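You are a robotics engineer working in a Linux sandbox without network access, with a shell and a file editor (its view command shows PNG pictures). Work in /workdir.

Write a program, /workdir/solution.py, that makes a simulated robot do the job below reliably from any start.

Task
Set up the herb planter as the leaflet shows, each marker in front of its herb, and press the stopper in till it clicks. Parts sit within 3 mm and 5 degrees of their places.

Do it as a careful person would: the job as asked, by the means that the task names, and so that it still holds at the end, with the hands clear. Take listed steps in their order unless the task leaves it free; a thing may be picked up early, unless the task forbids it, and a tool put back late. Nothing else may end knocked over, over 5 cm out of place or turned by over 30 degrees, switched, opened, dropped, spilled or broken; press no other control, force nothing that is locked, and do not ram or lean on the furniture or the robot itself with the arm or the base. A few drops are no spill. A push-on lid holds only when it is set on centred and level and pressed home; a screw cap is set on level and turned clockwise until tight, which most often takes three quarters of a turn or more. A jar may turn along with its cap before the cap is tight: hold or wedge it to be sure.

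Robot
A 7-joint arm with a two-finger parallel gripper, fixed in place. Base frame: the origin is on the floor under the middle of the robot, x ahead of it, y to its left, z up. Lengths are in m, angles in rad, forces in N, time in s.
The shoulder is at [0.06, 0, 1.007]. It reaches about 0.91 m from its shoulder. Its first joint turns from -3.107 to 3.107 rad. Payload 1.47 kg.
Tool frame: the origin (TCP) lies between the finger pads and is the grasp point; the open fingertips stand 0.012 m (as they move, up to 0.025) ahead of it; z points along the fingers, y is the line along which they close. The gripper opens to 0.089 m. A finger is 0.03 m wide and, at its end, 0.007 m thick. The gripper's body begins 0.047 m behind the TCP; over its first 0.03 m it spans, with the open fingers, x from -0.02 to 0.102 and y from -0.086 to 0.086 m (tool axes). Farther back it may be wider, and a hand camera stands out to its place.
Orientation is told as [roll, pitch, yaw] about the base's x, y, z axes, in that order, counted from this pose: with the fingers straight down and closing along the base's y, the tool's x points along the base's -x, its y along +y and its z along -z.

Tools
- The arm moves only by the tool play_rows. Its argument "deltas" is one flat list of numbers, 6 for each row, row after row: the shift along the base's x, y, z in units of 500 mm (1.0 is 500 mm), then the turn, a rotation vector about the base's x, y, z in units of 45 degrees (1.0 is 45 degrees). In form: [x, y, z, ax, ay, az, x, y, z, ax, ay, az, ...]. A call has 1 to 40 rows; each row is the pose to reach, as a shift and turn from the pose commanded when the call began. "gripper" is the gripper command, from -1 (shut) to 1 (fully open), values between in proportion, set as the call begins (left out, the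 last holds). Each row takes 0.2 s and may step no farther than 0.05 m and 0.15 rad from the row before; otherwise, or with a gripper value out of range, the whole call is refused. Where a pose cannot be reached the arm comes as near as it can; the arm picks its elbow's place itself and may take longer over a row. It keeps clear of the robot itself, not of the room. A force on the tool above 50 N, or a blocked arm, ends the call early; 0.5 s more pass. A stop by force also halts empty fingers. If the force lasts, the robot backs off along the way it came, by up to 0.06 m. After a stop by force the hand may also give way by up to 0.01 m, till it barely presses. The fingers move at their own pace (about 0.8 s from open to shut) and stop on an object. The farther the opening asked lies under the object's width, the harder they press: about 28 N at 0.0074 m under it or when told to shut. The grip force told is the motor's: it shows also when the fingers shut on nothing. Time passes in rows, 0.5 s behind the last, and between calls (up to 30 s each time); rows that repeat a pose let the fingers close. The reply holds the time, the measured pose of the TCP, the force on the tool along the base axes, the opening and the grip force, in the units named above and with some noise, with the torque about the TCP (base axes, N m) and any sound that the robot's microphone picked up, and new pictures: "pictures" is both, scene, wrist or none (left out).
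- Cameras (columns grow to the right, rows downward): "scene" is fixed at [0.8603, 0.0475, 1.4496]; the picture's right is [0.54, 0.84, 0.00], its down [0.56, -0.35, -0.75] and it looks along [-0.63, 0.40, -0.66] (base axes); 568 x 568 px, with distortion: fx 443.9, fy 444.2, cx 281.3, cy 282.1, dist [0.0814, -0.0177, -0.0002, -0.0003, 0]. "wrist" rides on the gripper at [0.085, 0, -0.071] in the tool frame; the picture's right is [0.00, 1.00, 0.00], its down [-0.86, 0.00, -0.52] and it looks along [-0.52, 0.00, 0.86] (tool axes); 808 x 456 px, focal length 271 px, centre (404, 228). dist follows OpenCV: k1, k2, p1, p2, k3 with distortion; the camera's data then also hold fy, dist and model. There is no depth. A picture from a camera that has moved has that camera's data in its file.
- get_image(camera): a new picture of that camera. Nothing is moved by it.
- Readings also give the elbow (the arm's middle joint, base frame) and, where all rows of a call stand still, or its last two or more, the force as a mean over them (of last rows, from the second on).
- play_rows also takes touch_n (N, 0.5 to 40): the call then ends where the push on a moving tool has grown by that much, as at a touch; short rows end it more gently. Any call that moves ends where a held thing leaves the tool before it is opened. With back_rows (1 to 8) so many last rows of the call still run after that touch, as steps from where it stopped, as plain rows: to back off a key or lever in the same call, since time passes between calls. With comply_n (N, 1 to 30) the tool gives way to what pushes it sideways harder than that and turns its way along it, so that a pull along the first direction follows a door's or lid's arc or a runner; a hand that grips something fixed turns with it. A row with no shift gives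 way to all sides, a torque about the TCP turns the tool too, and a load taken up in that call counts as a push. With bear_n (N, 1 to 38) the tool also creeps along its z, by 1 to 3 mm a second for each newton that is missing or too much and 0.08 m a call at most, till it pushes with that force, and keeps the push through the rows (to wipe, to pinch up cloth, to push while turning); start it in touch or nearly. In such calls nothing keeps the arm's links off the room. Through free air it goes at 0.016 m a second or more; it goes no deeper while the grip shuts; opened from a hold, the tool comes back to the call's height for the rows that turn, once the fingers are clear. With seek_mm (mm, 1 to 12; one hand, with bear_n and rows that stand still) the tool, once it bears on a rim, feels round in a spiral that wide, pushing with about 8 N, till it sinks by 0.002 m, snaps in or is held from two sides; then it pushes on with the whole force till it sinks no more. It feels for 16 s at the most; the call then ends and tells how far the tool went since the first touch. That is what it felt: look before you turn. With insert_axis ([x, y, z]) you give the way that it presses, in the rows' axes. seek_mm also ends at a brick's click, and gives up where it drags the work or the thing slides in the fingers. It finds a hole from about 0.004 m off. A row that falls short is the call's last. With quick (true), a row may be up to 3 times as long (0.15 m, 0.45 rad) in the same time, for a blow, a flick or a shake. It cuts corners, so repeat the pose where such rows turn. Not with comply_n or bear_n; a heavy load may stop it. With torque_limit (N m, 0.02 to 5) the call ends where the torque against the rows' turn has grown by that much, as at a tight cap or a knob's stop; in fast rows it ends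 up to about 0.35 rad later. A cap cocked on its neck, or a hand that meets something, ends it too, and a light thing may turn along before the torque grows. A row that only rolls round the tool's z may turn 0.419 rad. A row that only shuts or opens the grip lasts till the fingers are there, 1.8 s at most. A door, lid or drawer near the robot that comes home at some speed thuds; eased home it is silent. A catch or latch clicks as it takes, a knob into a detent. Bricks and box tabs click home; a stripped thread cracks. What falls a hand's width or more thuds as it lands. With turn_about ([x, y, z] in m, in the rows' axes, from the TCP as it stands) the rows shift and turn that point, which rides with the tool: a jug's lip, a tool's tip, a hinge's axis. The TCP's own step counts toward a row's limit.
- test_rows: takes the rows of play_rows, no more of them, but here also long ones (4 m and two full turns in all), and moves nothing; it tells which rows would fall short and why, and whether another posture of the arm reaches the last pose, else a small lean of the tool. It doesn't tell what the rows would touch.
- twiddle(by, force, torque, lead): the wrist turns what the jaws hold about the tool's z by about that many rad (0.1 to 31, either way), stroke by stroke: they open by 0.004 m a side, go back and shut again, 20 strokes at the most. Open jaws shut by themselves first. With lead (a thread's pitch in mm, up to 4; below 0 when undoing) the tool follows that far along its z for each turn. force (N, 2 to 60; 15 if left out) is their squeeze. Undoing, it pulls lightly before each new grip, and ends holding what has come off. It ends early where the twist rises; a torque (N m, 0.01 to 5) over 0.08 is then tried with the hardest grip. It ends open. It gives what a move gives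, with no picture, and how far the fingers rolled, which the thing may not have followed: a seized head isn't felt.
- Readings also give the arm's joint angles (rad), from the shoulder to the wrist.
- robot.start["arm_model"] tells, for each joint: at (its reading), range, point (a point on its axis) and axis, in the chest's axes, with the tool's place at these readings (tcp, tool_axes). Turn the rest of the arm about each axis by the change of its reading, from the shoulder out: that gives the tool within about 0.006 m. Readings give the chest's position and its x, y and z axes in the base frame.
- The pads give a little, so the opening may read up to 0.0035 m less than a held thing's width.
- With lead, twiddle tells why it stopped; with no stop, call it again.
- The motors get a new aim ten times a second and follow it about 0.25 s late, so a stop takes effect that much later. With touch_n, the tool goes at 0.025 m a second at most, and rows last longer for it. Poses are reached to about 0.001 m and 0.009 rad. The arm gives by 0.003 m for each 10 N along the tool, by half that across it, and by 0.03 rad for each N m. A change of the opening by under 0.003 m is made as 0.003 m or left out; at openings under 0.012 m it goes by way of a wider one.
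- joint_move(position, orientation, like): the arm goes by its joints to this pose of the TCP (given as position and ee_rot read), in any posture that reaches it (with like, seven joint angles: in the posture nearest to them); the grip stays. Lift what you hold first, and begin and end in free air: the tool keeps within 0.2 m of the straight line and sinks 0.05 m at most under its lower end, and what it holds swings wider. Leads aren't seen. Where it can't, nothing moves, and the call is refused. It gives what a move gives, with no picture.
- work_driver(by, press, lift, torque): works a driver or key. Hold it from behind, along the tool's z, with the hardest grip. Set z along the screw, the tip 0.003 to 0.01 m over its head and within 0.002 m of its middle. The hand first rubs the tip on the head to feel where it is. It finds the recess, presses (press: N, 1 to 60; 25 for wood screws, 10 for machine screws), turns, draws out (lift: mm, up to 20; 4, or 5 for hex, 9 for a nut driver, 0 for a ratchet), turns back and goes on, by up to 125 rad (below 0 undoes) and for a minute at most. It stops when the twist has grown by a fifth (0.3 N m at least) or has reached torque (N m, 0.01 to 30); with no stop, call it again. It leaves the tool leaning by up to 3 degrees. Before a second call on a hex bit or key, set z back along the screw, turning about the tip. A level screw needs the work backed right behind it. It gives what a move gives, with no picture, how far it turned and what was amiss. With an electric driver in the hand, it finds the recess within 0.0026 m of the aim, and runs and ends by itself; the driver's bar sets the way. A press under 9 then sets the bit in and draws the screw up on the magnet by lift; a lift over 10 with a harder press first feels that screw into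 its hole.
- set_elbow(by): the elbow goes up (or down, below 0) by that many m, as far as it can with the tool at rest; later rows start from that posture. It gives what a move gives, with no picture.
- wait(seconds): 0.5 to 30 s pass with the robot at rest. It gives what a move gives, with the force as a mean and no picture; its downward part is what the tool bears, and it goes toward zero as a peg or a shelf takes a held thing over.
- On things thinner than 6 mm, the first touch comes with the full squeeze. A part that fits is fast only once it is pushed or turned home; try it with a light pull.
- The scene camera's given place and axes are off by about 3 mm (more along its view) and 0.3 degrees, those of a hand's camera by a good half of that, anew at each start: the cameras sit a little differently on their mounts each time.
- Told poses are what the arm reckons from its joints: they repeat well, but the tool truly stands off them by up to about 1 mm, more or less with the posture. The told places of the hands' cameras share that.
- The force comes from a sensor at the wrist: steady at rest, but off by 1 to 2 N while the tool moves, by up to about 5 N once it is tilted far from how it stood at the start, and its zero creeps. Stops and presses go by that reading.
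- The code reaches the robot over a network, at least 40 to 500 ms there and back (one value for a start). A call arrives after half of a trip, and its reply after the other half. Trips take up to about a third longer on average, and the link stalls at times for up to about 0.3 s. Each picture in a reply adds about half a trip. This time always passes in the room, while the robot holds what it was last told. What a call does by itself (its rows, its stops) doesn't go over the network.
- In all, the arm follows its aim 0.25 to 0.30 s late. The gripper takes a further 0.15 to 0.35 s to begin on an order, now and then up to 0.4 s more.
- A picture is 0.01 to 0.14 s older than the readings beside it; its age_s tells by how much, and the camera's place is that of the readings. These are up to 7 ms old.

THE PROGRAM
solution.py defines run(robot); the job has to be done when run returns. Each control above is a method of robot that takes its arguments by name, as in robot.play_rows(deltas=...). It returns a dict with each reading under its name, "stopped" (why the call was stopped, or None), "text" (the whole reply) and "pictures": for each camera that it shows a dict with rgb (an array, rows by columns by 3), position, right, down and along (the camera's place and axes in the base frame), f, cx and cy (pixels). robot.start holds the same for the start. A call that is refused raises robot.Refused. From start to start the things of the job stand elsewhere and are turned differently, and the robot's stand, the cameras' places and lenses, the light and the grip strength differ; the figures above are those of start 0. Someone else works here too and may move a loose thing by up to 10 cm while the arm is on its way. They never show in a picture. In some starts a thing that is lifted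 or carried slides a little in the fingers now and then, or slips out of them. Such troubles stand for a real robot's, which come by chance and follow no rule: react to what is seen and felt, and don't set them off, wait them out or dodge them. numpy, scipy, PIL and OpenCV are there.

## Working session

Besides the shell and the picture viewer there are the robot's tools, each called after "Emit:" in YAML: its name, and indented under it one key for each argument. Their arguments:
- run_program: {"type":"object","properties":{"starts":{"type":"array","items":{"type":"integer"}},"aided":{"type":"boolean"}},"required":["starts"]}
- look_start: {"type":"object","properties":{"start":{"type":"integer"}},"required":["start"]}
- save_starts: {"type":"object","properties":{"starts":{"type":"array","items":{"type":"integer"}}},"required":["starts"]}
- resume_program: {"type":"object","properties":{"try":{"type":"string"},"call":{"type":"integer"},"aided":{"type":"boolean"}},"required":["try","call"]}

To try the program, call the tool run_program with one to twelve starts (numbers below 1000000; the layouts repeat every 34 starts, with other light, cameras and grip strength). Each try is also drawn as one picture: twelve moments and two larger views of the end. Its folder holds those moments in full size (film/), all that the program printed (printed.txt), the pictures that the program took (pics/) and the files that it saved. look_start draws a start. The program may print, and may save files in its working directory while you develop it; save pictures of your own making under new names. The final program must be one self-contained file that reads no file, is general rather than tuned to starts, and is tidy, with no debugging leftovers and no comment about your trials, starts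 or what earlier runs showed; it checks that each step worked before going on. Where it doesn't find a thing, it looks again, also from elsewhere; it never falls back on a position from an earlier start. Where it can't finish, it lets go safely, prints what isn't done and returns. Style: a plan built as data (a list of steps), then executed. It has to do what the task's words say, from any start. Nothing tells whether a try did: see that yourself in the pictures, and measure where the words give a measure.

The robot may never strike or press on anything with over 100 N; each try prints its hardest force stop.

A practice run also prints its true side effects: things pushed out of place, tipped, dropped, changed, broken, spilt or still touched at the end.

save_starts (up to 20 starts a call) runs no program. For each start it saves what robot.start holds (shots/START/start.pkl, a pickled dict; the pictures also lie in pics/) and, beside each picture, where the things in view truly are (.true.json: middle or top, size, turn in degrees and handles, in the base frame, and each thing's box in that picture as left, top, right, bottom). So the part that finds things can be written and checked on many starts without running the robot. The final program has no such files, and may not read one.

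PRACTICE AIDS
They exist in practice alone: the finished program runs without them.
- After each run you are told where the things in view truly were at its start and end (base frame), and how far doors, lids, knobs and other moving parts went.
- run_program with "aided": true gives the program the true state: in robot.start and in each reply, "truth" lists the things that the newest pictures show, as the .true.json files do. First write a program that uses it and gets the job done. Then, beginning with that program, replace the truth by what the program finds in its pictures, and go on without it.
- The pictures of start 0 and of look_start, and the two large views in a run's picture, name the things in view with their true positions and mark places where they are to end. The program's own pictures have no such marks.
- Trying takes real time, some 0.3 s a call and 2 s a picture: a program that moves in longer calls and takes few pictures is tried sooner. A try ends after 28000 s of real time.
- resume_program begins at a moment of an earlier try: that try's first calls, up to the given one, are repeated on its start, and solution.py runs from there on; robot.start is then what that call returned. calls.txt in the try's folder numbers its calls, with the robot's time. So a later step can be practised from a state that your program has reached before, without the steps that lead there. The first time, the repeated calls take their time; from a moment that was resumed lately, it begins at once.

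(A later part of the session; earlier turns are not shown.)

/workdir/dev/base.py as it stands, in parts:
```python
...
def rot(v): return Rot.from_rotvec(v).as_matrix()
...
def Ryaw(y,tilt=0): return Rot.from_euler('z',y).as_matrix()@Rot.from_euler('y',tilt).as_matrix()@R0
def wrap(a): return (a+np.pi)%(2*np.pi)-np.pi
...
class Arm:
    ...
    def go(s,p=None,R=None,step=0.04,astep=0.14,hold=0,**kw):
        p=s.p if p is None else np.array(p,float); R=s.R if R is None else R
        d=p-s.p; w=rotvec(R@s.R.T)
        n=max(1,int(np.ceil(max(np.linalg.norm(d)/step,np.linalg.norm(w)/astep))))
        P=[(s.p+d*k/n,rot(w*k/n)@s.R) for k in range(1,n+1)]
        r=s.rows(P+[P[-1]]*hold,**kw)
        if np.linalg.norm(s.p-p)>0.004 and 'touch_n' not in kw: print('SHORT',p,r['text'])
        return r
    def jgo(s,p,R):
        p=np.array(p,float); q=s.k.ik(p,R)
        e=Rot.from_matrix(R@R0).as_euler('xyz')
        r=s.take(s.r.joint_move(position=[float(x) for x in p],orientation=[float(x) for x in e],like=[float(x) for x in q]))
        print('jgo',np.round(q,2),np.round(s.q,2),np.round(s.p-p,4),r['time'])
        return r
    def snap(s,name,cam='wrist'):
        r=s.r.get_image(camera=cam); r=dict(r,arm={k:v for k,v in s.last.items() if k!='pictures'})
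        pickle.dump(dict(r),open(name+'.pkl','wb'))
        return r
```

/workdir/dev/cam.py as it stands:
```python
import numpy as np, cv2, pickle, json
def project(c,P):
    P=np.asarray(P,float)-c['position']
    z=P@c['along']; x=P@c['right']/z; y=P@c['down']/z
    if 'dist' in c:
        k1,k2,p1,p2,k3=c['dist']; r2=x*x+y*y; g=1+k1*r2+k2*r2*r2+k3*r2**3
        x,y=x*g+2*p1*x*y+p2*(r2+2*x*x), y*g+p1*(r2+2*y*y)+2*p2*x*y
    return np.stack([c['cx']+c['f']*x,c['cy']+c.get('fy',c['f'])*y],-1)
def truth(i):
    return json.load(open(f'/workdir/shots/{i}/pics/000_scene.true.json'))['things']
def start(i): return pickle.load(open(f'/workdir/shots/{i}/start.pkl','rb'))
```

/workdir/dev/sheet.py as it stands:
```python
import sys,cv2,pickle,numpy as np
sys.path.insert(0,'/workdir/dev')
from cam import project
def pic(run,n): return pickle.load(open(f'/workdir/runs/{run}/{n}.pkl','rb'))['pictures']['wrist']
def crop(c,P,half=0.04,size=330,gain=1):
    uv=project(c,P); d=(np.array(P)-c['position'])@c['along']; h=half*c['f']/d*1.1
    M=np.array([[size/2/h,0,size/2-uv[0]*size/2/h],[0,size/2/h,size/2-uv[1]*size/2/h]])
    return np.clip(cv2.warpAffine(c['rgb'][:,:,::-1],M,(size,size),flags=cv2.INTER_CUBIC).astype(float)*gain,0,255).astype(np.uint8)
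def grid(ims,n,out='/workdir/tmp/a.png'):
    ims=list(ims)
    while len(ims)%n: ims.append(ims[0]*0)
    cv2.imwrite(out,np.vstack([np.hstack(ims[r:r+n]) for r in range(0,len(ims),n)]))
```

```bash
cd /workdir; cat dev/base.py > solution.py; cat >> solution.py <<'E'
def tip(w): return np.interp(w,[0,.0072,.0175,.0308,.0448,.0578,.0707,.0889],[.0244,.0251,.0254,.025,.0237,.0216,.0185,.0124])
def G(w): return float(np.clip(w/0.0445-1,-1,1))
def run(robot):
    a=Arm(robot)
    T={}
    for t in robot.start['truth']: T.setdefault(t['name'],[]).append(t)
    def c(n,i=0): return np.array(T[n][i]['centre'])
    def azi(d): return np.arctan2(d[1],d[0]-0.06)
    pl=c('green herb planter'); py=np.radians(T['green herb planter'][0]['yaw']); Rp=rot([0,0,py])
    def on(x,y): return (pl+Rp@[x,y,0])[:2]
    a.jgo([0.4,0.15,1.0],Ryaw(azi(pl)+np.pi))
    def rep(t): print(t,a.p,a.last['force'],a.last['ft_torque'],a.last['gripper_width'],a.last['grasp_force'],[l for l in a.last['text'].split('\n') if 'sound' in l or 'heard' in l or 'click' in l or 'stopped' in l])
    def pp(n,src,ys,ztip,w,wo,dst,yd,dz,touch=5,extra=0.003):
        z=ztip+tip(w)
        a.go([a.p[0],a.p[1],0.95]); a.go([src[0],src[1],0.95],Ryaw(ys),gripper=G(wo))
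        a.go([src[0],src[1],z+0.03],Ryaw(ys)); a.snap(n+'0')
        a.go([src[0],src[1],z],Ryaw(ys),step=0.01); a.snap(n+'1')
        a.go(gripper=-1,hold=4); rep(n+' grasp'); a.snap(n+'2')
        a.go([src[0],src[1],0.95],Ryaw(ys),hold=2); rep('lifted'); a.snap(n+'3')
        a.go([dst[0],dst[1],0.95],Ryaw(yd),hold=2); a.snap(n+'4')
        return z+dz
    def put(n,dst,yd,zf,clear,wo,touch=5,extra=0.003):
        a.go([dst[0],dst[1],zf+clear],Ryaw(yd)); a.snap(n+'5')
        a.go([dst[0],dst[1],zf-extra],Ryaw(yd),step=0.002 if clear<0.07 else 0.003,touch_n=touch); rep('put dz %.4f'%(a.p[2]-zf)); a.snap(n+'6')
        a.go(gripper=G(wo),hold=3); a.go([a.p[0],a.p[1],a.p[2]+0.05]); a.snap(n+'7')
    def near(y,p):
        b=azi(p)+np.pi
        return b+wrap(y-b)
    s=c('water level float'); d=on(.106,.03); yd=near(py+np.pi,d)
    z=pp('float',s,azi(s)+np.pi,0.812,.006,.03,d,yd,.003); put('float',d,yd,z,.025,.02)
    dk=c('planter deck'); dy=np.radians(T['planter deck'][0]['yaw']); s=dk+rot([0,0,dy])@[.01,.05,0]; d=on(.01,.05)
    z=pp('deck',s,near(dy+np.pi,s),0.756,.009,.035,d,yd,.065-.008); put('deck',d,yd,z,.04,.025,extra=.006)
    s=c('planting cup',0); d=on(-.095,.012); yd2=near(py+np.pi,d)
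    z=pp('cup',s,azi(s)+np.pi,0.782,.055,.075,d,yd2,.809+.012-.792); put('cup',d,yd2,z,.05,.066)
    s=c('rosemary seedling',0)
    z=pp('ros',s,azi(s)+np.pi,0.788,.036,.06,d,yd2,.809+.012-.052+.004-.74); put('ros',d,yd2,z,.055,.05)
    s=c('rosemary marker',0); my=np.radians(T['rosemary marker'][0]['yaw']); d=on(-.095,-.04)
    z=pp('mark',s,near(my,s) if abs(wrap(my-azi(s)-np.pi))<1.57 else near(my+np.pi,s),0.765,.007,.03,d,yd2,.809-.758); put('mark',d,yd2,z,.02,.016)
    s=c('filler neck',0); d=on(.106,-.024); yd3=near(py+np.pi/2,d)
    z=pp('neck',s,azi(s)+np.pi,0.755,.033,.06,d,yd3,.809-.75); put('neck',d,yd3,z,.018,.045)
    s=c('filler stopper',0)
    z=pp('stop',s,azi(s)+np.pi,0.749,.032,.06,d,yd3,.824-.746); put('stop',d,yd3,z,.015,.045,touch=25,extra=.012)
    a.go([a.p[0],a.p[1],0.95]); a.snap('end')
E
python3 - <<'E'
import sys; sys.path.insert(0,'/workdir/dev')
from sheet import *
grid([cv2.resize(pic('009_start8','g%d'%g)['rgb'][:,:,::-1],None,fx=.66,fy=.66,interpolation=cv2.INTER_AREA) for g in (200,160,130,70,40,15)],3)
E
```

```text
(no output)
```

Emit:
run_program:
  starts: [7]
  aided: true

```text
start 7: the program ran to its end; ended at 189 s after 136 calls; force stops 0; side effects: none; picture: runs/010_start7/film.png
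truly, at the start (base frame, m): green herb planter middle [0.386, 0.406, 0.772], turned -43.0 degrees; water level float middle [0.495, 0.207, 0.784], turned -23.0 degrees; planter deck middle [0.285, 0.301, 0.757], turned -42.0 degrees; planting cup middle [0.104, 0.438, 0.766], turned -74.0 degrees; rosemary seedling middle [0.148, 0.552, 0.791], turned -52.0 degrees; rosemary marker middle [0.568, 0.199, 0.762], turned 52.0 degrees; planting cup middle [0.31, 0.613, 0.766], turned 48.0 degrees; purple basil seedling middle [0.107, 0.624, 0.791], turned 129.0 degrees; basil marker middle [0.486, 0.095, 0.762], turned 52.0 degrees; planting cup middle [0.491, 0.495, 0.766], turned 87.0 degrees; golden thyme seedling middle [0.231, 0.665, 0.791], turned 152.0 degrees; thyme marker middle [0.527, 0.147, 0.762], turned 52.0 degrees; filler neck middle [0.688, 0.139, 0.752], turned 135.0 degrees; filler stopper middle [0.657, 0.361, 0.749], turned -7.0 degrees; marker holder middle [0.527, 0.147, 0.749], turned -38.0 degrees
truly, at the end (base frame, m): green herb planter middle [0.386, 0.406, 0.772], turned -43.0 degrees; water level float middle [0.483, 0.355, 0.789], turned -87.0 degrees; planter deck middle [0.386, 0.406, 0.815], turned -43.0 degrees; planting cup middle [0.326, 0.479, 0.797], turned 166.0 degrees; rosemary seedling middle [0.327, 0.479, 0.826], turned -176.0 degrees; rosemary marker middle [0.29, 0.441, 0.815], turned -43.0 degrees; planting cup middle [0.31, 0.613, 0.766], turned 48.0 degrees; purple basil seedling middle [0.107, 0.624, 0.791], turned 129.0 degrees; basil marker middle [0.486, 0.095, 0.762], turned 51.0 degrees; planting cup middle [0.491, 0.495, 0.766], turned 87.0 degrees; golden thyme seedling middle [0.231, 0.665, 0.791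], turned 152.0 degrees; thyme marker middle [0.527, 0.147, 0.762], turned 51.0 degrees; filler neck middle [0.448, 0.316, 0.813], turned -10.0 degrees; filler stopper middle [0.448, 0.316, 0.83], turned -171.0 degrees; marker holder middle [0.527, 0.147, 0.749], turned -39.0 degrees; leaflet middle [0.598, 0.689, 0.873], turned -35.0 degrees
e now lies on the row's line, as far along as the tool got"]
deck grasp [0.3253 0.3315 0.7816] [0.3, 0.3, -0.3] [0.0, 0.0, 0.0] 0.008 28.1 []
lifted [0.3264 0.3318 0.9498] [-0.2, 0.0, -1.9] [0.05, -0.09, 0.0] 0.008 27.7 []
put dz 0.0014 [0.4272 0.4361 0.8396] [-1.0, -1.0, 1.6] [0.4, 0.32, 0.09] 0.008 27.7 ["stopped in row 23: the force on the tool changed by as much as was asked; the commanded pose now lies on the row's line, as far along as the tool got"]
cup grasp [0.1036 0.4376 0.8045] [-0.1, -0.2, -0.2] [0.04, -0.02, 0.0] 0.0556 27.7 []
lifted [0.1045 0.437  0.9499] [-0.2, 0.0, -0.3] [0.01, -0.03, 0.0] 0.0556 27.9 []
put dz 0.0026 [0.325  0.4798 0.8357] [-0.6, 0.2, 0.4] [0.0, 0.0, 0.0] 0.0548 25.5 ["stopped in row 27: the force on the tool changed by as much as was asked; the commanded pose now lies on the row's line, as far along as the tool got"]
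ros grasp [0.1478 0.5509 0.8125] [-0.4, 0.0, 0.1] [0.0, -0.06, 0.0] 0.036 27.5 []
lifted [0.1474 0.5523 0.9499] [-0.2, 0.2, -0.7] [-0.03, -0.02, 0.0] 0.036 27.4 []
put dz 0.0020 [0.325  0.4792 0.8475] [-0.2, 0.3, 0.3] [0.01, -0.03, 0.01] 0.036 27.7 ["stopped in row 29: the force on the tool changed by as much as was asked; the commanded pose now lies on the row's line, as far along as the tool got"]
mark grasp [0.5672 0.1985 0.79  ] [-0.1, 0.2, -0.1] [-0.03, 0.0, 0.0] 0.0068 28.0 []
lifted [0.5682 0.199  0.9502] [0.1, 0.2, -0.2] [-0.02, 0.02, 0.0] 0.0068 27.9 []
put dz 0.0036 [0.2882 0.4422 0.8447] [-1.4, 0.9, 0.3] [0.03, 0.05, -0.01] 0.0068 27.8 ["stopped in row 11: the force on the tool changed by as much as was asked; the commanded pose now lies on the row's line, as far along as the tool got"]
neck grasp [0.6879 0.1396 0.7792] [-0.1, 0.0, 0.1] [0.0, 0.01, 0.0] 0.034 28.8 []
lifted [0.6879 0.1386 0.9501] [-0.2, 0.1, -0.4] [-0.02, -0.01, 0.0] 0.034 27.6 []
put dz 0.0014 [0.4473 0.3164 0.8402] [-0.3, 0.0, 0.2] [-0.01, 0.0, -0.01] 0.034 27.8 ["stopped in row 11: the force on the tool changed by as much as was asked; the commanded pose now lies on the row's line, as far along as the tool got"]
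stop grasp [0.6577 0.3608 0.7752] [0.0, 0.4, 2.6] [-0.02, -0.05, 0.0] 0.0316 27.7 []
lifted [0.6555 0.36   0.9489] [-0.3, 0.2, -0.7] [-0.03, -0.04, 0.0] 0.0316 27.7 []
put dz 0.0029 [0.4466 0.3173 0.8548] [-0.4, 0.2, 1.0] [-0.05, -0.01, 0.0] 0.0316 27.9 ['heard: snap', "stopped in row 14: the force on the tool changed by as much as was asked; the commanded pose now lies on the row's line, as far along as the tool got"]
```

```bash
cd /workdir; head -4 runs/010_start7/printed.txt | cut -c1-150; python3 - <<'E'
import sys; sys.path.insert(0,'/workdir/dev')
from sheet import *
o=[]
for n in ('float','deck','cup','ros','mark','neck','stop'):
    for k in '157':
        im=pic('010_start7',n+k)['rgb'][:,:,::-1]
        if k=='7' and n!='deck': im=pic('010_start7',n+'6')['rgb'][:,:,::-1]
        if n=='deck': im=cv2.resize(im,(520,293),interpolation=cv2.INTER_AREA)[:280]
        else: im=im[120:400,144:664]
        o.append(np.clip(im*1.3,0,255).astype(np.uint8))
grid(o,3)
E
```

```text
jgo [ 0.41 -0.35  0.    2.3  -0.    1.2  -0.48] [ 0.41 -0.35  0.    2.3   0.    1.19 -0.48] [ 0.0001 -0.0002  0.0004] 3.0
float grasp [0.4946 0.2071 0.8368] [-0.1, -0.2, 0.1] [0.04, -0.01, -0.01] 0.006 26.6 []
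lifted [0.495  0.2071 0.9505] [-0.1, -0.1, -0.2] [0.02, -0.02, -0.01] 0.006 26.7 []
put dz 0.0133 [0.4835 0.3563 0.8533] [-0.1, -0.2, -0.3] [0.03, 0.02, -0.01] 0.006 26.4 ["stopped in row 9: the force on the tool changed by as much as
```

View /workdir/tmp/a.png

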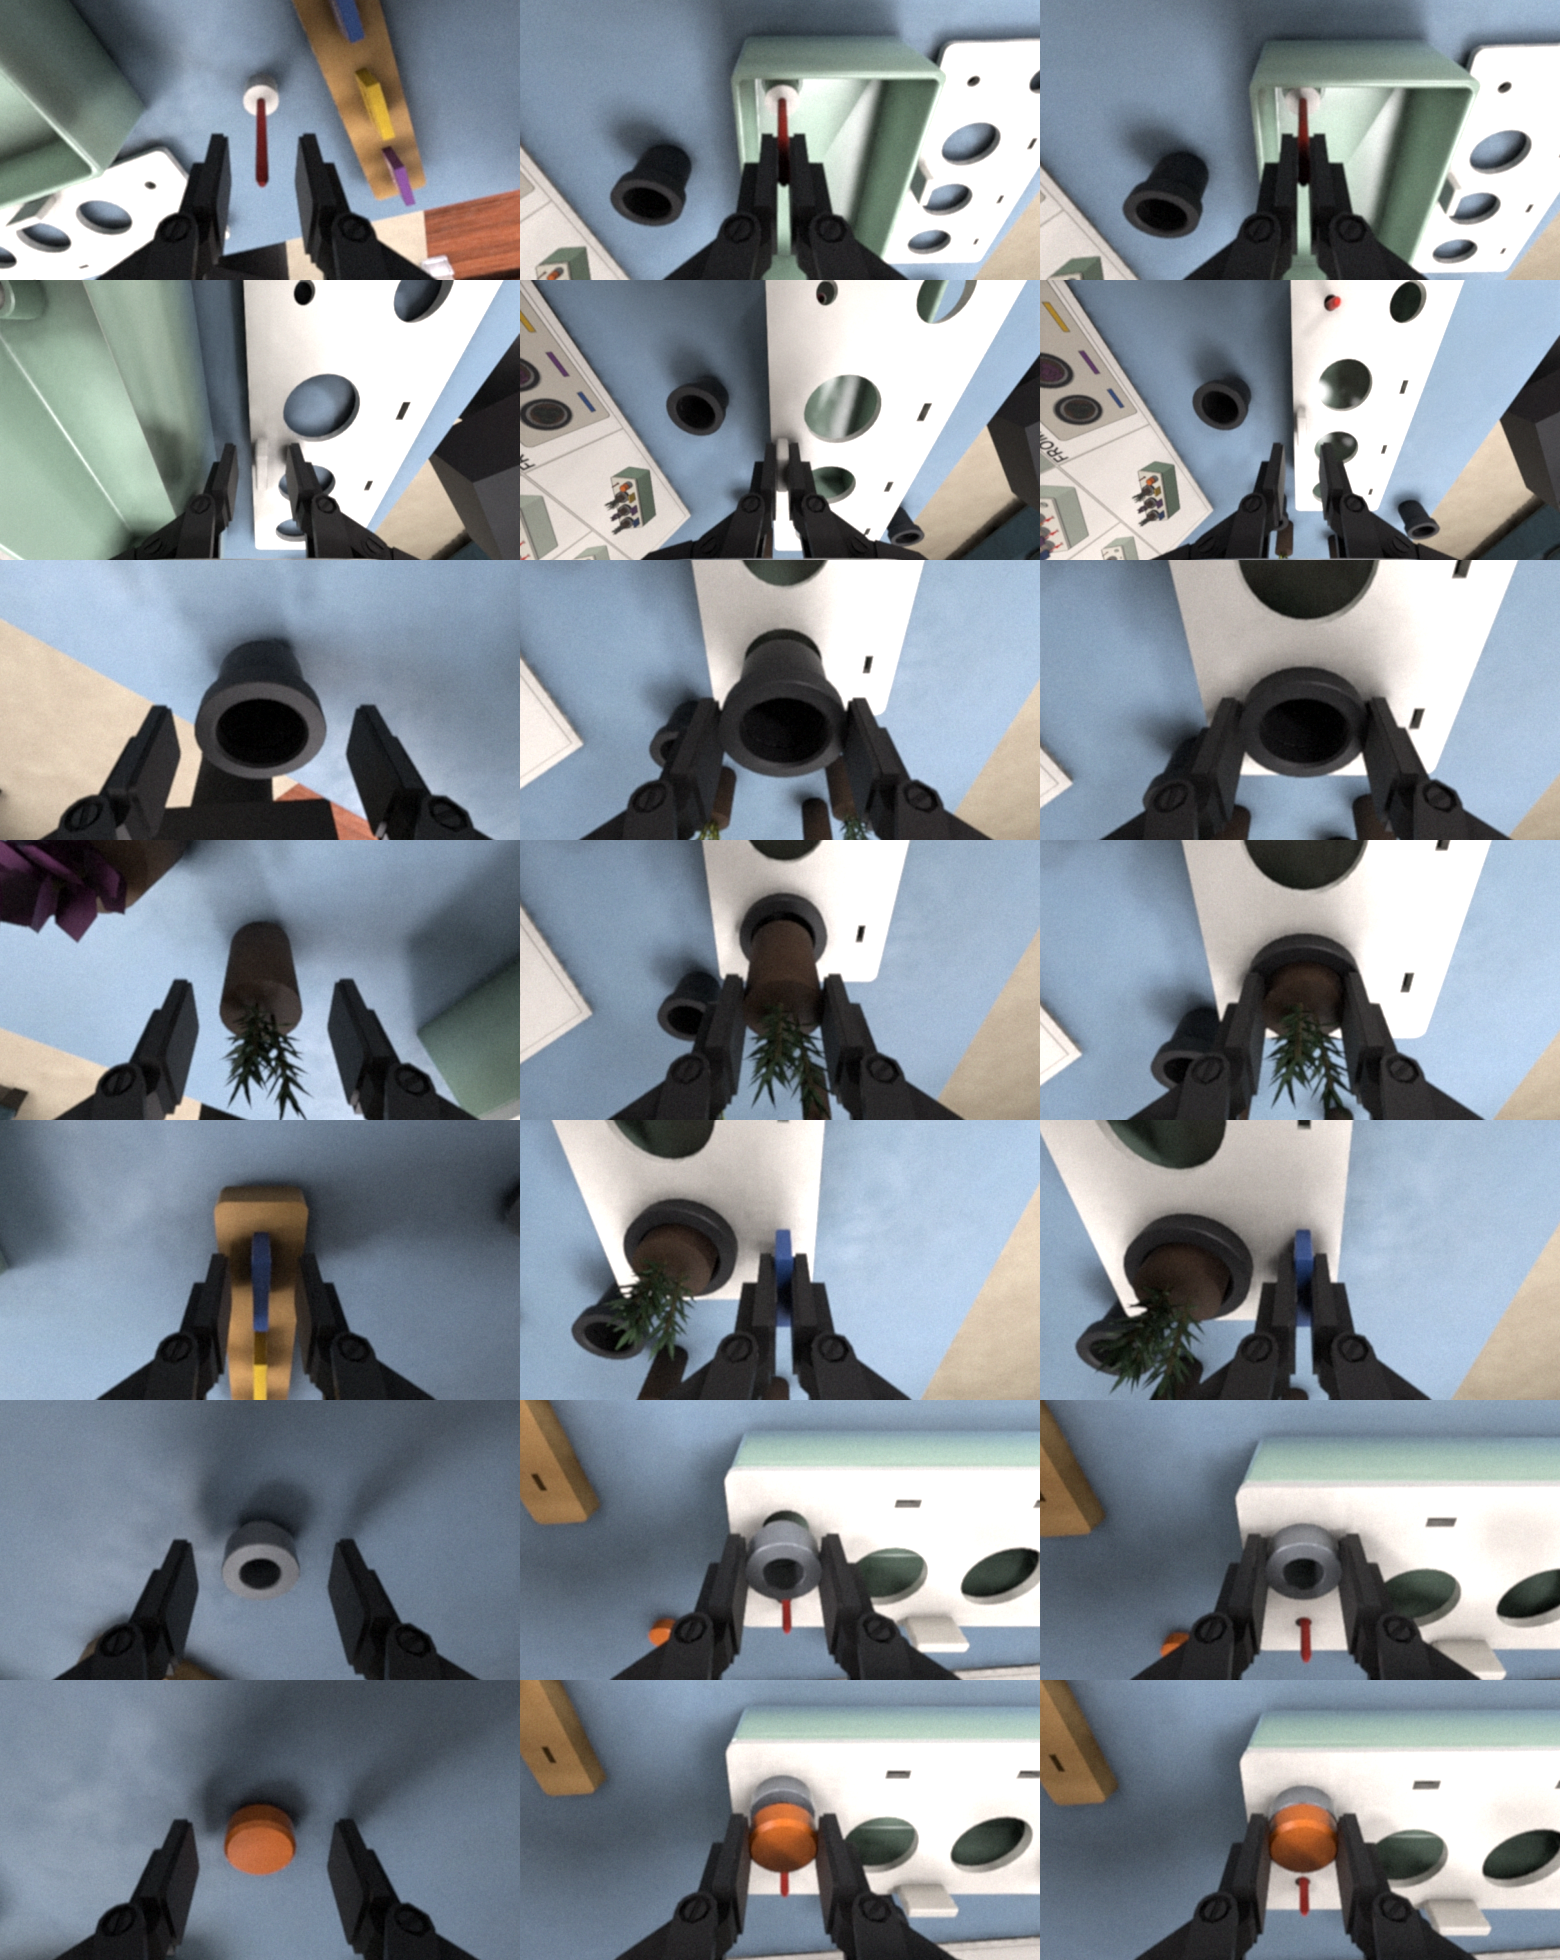

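```bash
cd /workdir; cat dev/base.py > solution.py; cat >> solution.py <<'E'
def run(robot):
    a=Arm(robot)
    T={}
    for t in robot.start['truth']: T.setdefault(t['name'],[]).append(t)
    d=T['green herb planter'][0]['centre']; az=np.arctan2(d[1],d[0]-0.06)
    pickle.dump(dict(robot.start),open('start.pkl','wb'))
    for k,da in enumerate(np.radians([-50,-20,10,40])):
        b=az+da; p=[0.06+0.52*np.cos(b),0.52*np.sin(b),1.06]; R=Ryaw(b+np.pi/2)
        if k==0:
            try: a.jgo(p,R)
            except robot.Refused as e:
                print('refused',e); return
        else: a.go(p,R)
        a.snap('s%d'%k)
    print(a.q)
E
python3 - <<'E'
import sys; sys.path.insert(0,'/workdir/dev')
from sheet import *
o=[]
for g in (200,160,100,15):
    c=pic('009_start8','g%d'%g)
    y,z=np.meshgrid(np.arange(0,0.1,0.00025),np.arange(0.035,-0.065,-0.00025))
    P=np.stack([0.015-0.085+0*y,y,z+0.071],-1)
    al=P@[-0.5166,0,0.8562]; u=404+c['f']*P[...,1]/al; v=228+c['f']*(P@[-0.8562,0,-0.5166])/al
    im=np.clip(cv2.remap(c['rgb'],u.astype(np.float32),v.astype(np.float32),cv2.INTER_LINEAR)[:,:,::-1]*2.0,0,255).astype(np.uint8).copy()
    for k in range(0,400,40): cv2.line(im,(k,0),(k,400),(0,255,0),1); cv2.line(im,(0,k+20),(400,k+20),(0,255,0) if k!=120 else (0,0,255),1)
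    o.append(im)
grid(o,4)
E
```

```text
(no output)
```

View /workdir/tmp/a.png

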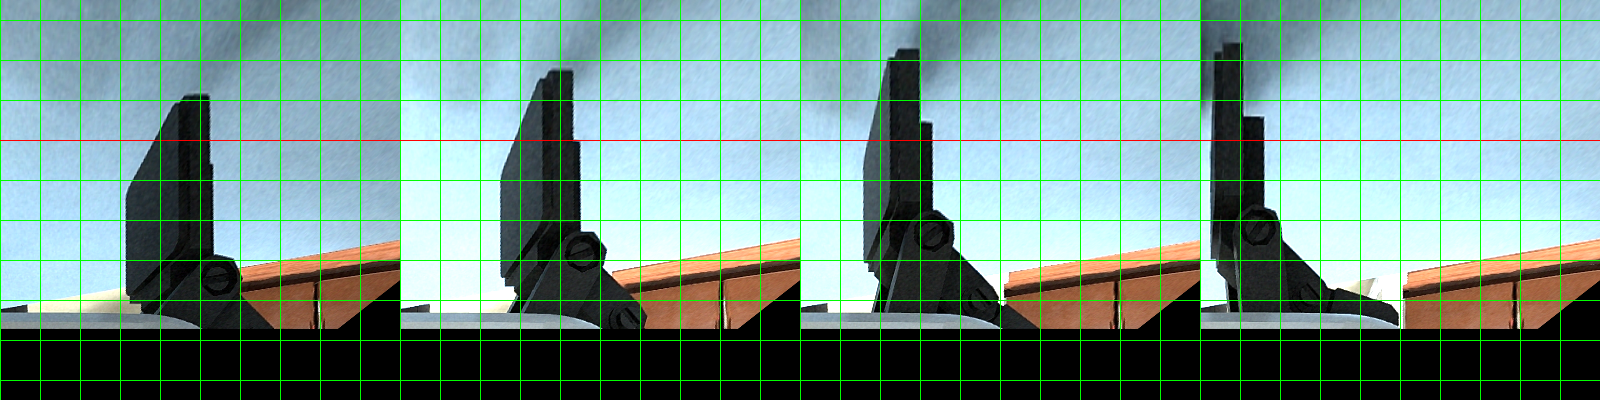

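Emit:
run_program:
  starts: [34,35,36]
  aided: true

```text
start 34: the program ran to its end; ended at 12 s after 8 calls; force stops 0; side effects: none; picture: runs/011_start34/film.png
truly, at the start (base frame, m): green herb planter middle [0.295, 0.528, 0.772], turned 5.0 degrees; water level float middle [0.57, 0.481, 0.784], turned -30.0 degrees; planter deck middle [0.288, 0.366, 0.757], turned 6.0 degrees; planting cup middle [-0.001, 0.341, 0.766], turned -147.0 degrees; rosemary seedling middle [-0.108, 0.591, 0.791], turned -26.0 degrees; rosemary marker middle [0.637, 0.545, 0.762], turned 93.0 degrees; planting cup middle [0.065, 0.741, 0.766], turned 93.0 degrees; purple basil seedling middle [0.04, 0.479, 0.791], turned -168.0 degrees; basil marker middle [0.644, 0.413, 0.762], turned 93.0 degrees; planting cup middle [0.083, 0.61, 0.766], turned -148.0 degrees; golden thyme seedling middle [0.076, 0.326, 0.791], turned -90.0 degrees; thyme marker middle [0.64, 0.479, 0.762], turned 93.0 degrees; filler neck middle [0.487, 0.539, 0.752], turned -158.0 degrees; filler stopper middle [0.479, 0.452, 0.749], turned -28.0 degrees; butter portion middle [-0.205, 0.52, 0.751], turned 80.0 degrees; stock carton middle [-0.21, 0.39, 0.751], turned 95.0 degrees
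truly, at the end (base frame, m): green herb planter middle [0.295, 0.528, 0.772], turned 5.0 degrees; water level float middle [0.57, 0.481, 0.784], turned -30.0 degrees; planter deck middle [0.288, 0.366, 0.757], turned 6.0 degrees; planting cup middle [-0.001, 0.341, 0.766], turned -147.0 degrees; rosemary seedling middle [-0.108, 0.591, 0.791], turned -26.0 degrees; rosemary marker middle [0.637, 0.545, 0.762], turned 93.0 degrees; planting cup middle [0.065, 0.741, 0.766], turned 93.0 degrees; purple basil seedling middle [0.04, 0.479, 0.791], turned -168.0 degrees; basil marker middle [0.644, 0.413, 0.762], turned 93.0 degrees; planting cup middle [0.083, 0.61, 0.766], turned -148.0 degrees; golden thyme seedling middle [0.076, 0.326, 0.791], turned -90.0 degrees; thyme marker middle [0.64, 0.479, 0.762], turned 93.0 degrees; filler neck middle [0.487, 0.539, 0.752], turned -158.0 degrees; filler stopper middle [0.479, 0.452, 0.749], turned -28.0 degrees; butter portion middle [-0.205, 0.52, 0.751], turned 80.0 degrees; stock carton middle [-0.21, 0.39, 0.751], turned 95.0 degrees
jgo [0.28 0.14 0.   1.6  0.   1.4  1.57] [ 0.33  0.14 -0.06  1.6   0.01  1.4   1.56] [ 0.0002 -0.0003  0.0003] 4.6
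[ 1.183  0.183  0.745  1.604 -0.127  1.401  1.658]

start 35: the program ran to its end; ended at 11 s after 8 calls; force stops 0; side effects: none; picture: runs/011_start35/film.png
truly, at the start (base frame, m): green herb planter middle [0.485, -0.08, 0.772], turned -90.0 degrees; water level float middle [0.395, -0.295, 0.784], turned -71.0 degrees; planter deck middle [0.319, -0.115, 0.757], turned 104.0 degrees; planting cup middle [0.688, 0.208, 0.766], turned -62.0 degrees; rosemary seedling middle [0.29, 0.128, 0.791], turned -107.0 degrees; rosemary marker middle [0.421, -0.363, 0.762], turned 8.0 degrees; planting cup middle [0.383, 0.161, 0.766], turned -22.0 degrees; purple basil seedling middle [0.62, 0.065, 0.791], turned -7.0 degrees; basil marker middle [0.291, -0.382, 0.762], turned 8.0 degrees; planting cup middle [0.518, 0.138, 0.766], turned -54.0 degrees; golden thyme seedling middle [0.339, 0.246, 0.791], turned 11.0 degrees; thyme marker middle [0.356, -0.373, 0.762], turned 8.0 degrees; filler neck middle [0.523, -0.489, 0.752], turned 104.0 degrees; filler stopper middle [0.449, -0.299, 0.749], turned 43.0 degrees; leaflet middle [0.797, -0.094, 0.873], turned -84.0 degrees; marker holder middle [0.356, -0.373, 0.749], turned -82.0 degrees
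truly, at the end (base frame, m): green herb planter middle [0.485, -0.08, 0.772], turned -90.0 degrees; water level float middle [0.395, -0.295, 0.784], turned -71.0 degrees; planter deck middle [0.319, -0.115, 0.757], turned 104.0 degrees; planting cup middle [0.688, 0.208, 0.766], turned -62.0 degrees; rosemary seedling middle [0.29, 0.128, 0.791], turned -107.0 degrees; rosemary marker middle [0.421, -0.363, 0.762], turned 8.0 degrees; planting cup middle [0.383, 0.161, 0.766], turned -22.0 degrees; purple basil seedling middle [0.62, 0.065, 0.791], turned -7.0 degrees; basil marker middle [0.291, -0.382, 0.762], turned 8.0 degrees; planting cup middle [0.518, 0.138, 0.766], turned -54.0 degrees; golden thyme seedling middle [0.339, 0.246, 0.791], turned 11.0 degrees; thyme marker middle [0.356, -0.373, 0.762], turned 8.0 degrees; filler neck middle [0.523, -0.489, 0.752], turned 104.0 degrees; filler stopper middle [0.449, -0.299, 0.749], turned 43.0 degrees; butter portion middle [0.47, 0.455, 0.751], turned -10.0 degrees; stock carton middle [0.34, 0.46, 0.751], turned 5.0 degrees
jgo [-1.06  0.14  0.    1.6  -0.    1.4   1.57] [-1.05  0.14 -0.01  1.6   0.    1.4   1.57] [-0.0003 -0.0001  0.0001] 2.3
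[-0.152  0.188  0.745  1.599 -0.133  1.408  1.66 ]

start 36: the program ran to its end; ended at 11 s after 8 calls; force stops 0; side effects: none; picture: runs/011_start36/film.png
truly, at the start (base frame, m): green herb planter middle [0.464, 0.469, 0.772], turned -60.0 degrees; water level float middle [0.51, 0.154, 0.784], turned -23.0 degrees; planter deck middle [0.336, 0.328, 0.757], turned -42.0 degrees; planting cup middle [0.291, 0.804, 0.766], turned -36.0 degrees; rosemary seedling middle [0.354, 0.643, 0.791], turned -114.0 degrees; rosemary marker middle [0.693, 0.22, 0.762], turned 45.0 degrees; planting cup middle [0.155, 0.569, 0.766], turned -141.0 degrees; purple basil seedling middle [0.148, 0.675, 0.791], turned 36.0 degrees; basil marker middle [0.599, 0.127, 0.762], turned 45.0 degrees; planting cup middle [0.279, 0.574, 0.766], turned 127.0 degrees; golden thyme seedling middle [0.063, 0.579, 0.791], turned -3.0 degrees; thyme marker middle [0.646, 0.173, 0.762], turned 45.0 degrees; filler neck middle [0.684, 0.112, 0.752], turned -144.0 degrees; filler stopper middle [0.497, 0.24, 0.749], turned 40.0 degrees; stock carton middle [-0.014, 0.707, 0.751], turned 50.0 degrees
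truly, at the end (base frame, m): green herb planter middle [0.464, 0.469, 0.772], turned -60.0 degrees; water level float middle [0.51, 0.154, 0.784], turned -23.0 degrees; planter deck middle [0.336, 0.328, 0.757], turned -42.0 degrees; planting cup middle [0.291, 0.804, 0.766], turned -36.0 degrees; rosemary seedling middle [0.354, 0.643, 0.791], turned -114.0 degrees; planting cup middle [0.155, 0.569, 0.766], turned -141.0 degrees; purple basil seedling middle [0.148, 0.675, 0.791], turned 36.0 degrees; planting cup middle [0.279, 0.574, 0.766], turned 127.0 degrees; golden thyme seedling middle [0.063, 0.579, 0.791], turned -3.0 degrees; filler stopper middle [0.497, 0.24, 0.749], turned 40.0 degrees; stock carton middle [-0.014, 0.707, 0.751], turned 50.0 degrees; butter portion middle [0.081, 0.795, 0.751], turned 35.0 degrees
jgo [-0.01  0.14  0.    1.6  -0.    1.4   1.57] [ 0.08  0.14 -0.1   1.6   0.02  1.4   1.56] [-0.0001 -0.0003 -0.0005] 4.1
[ 0.873  0.19   0.766  1.597 -0.134  1.405  1.663]
```

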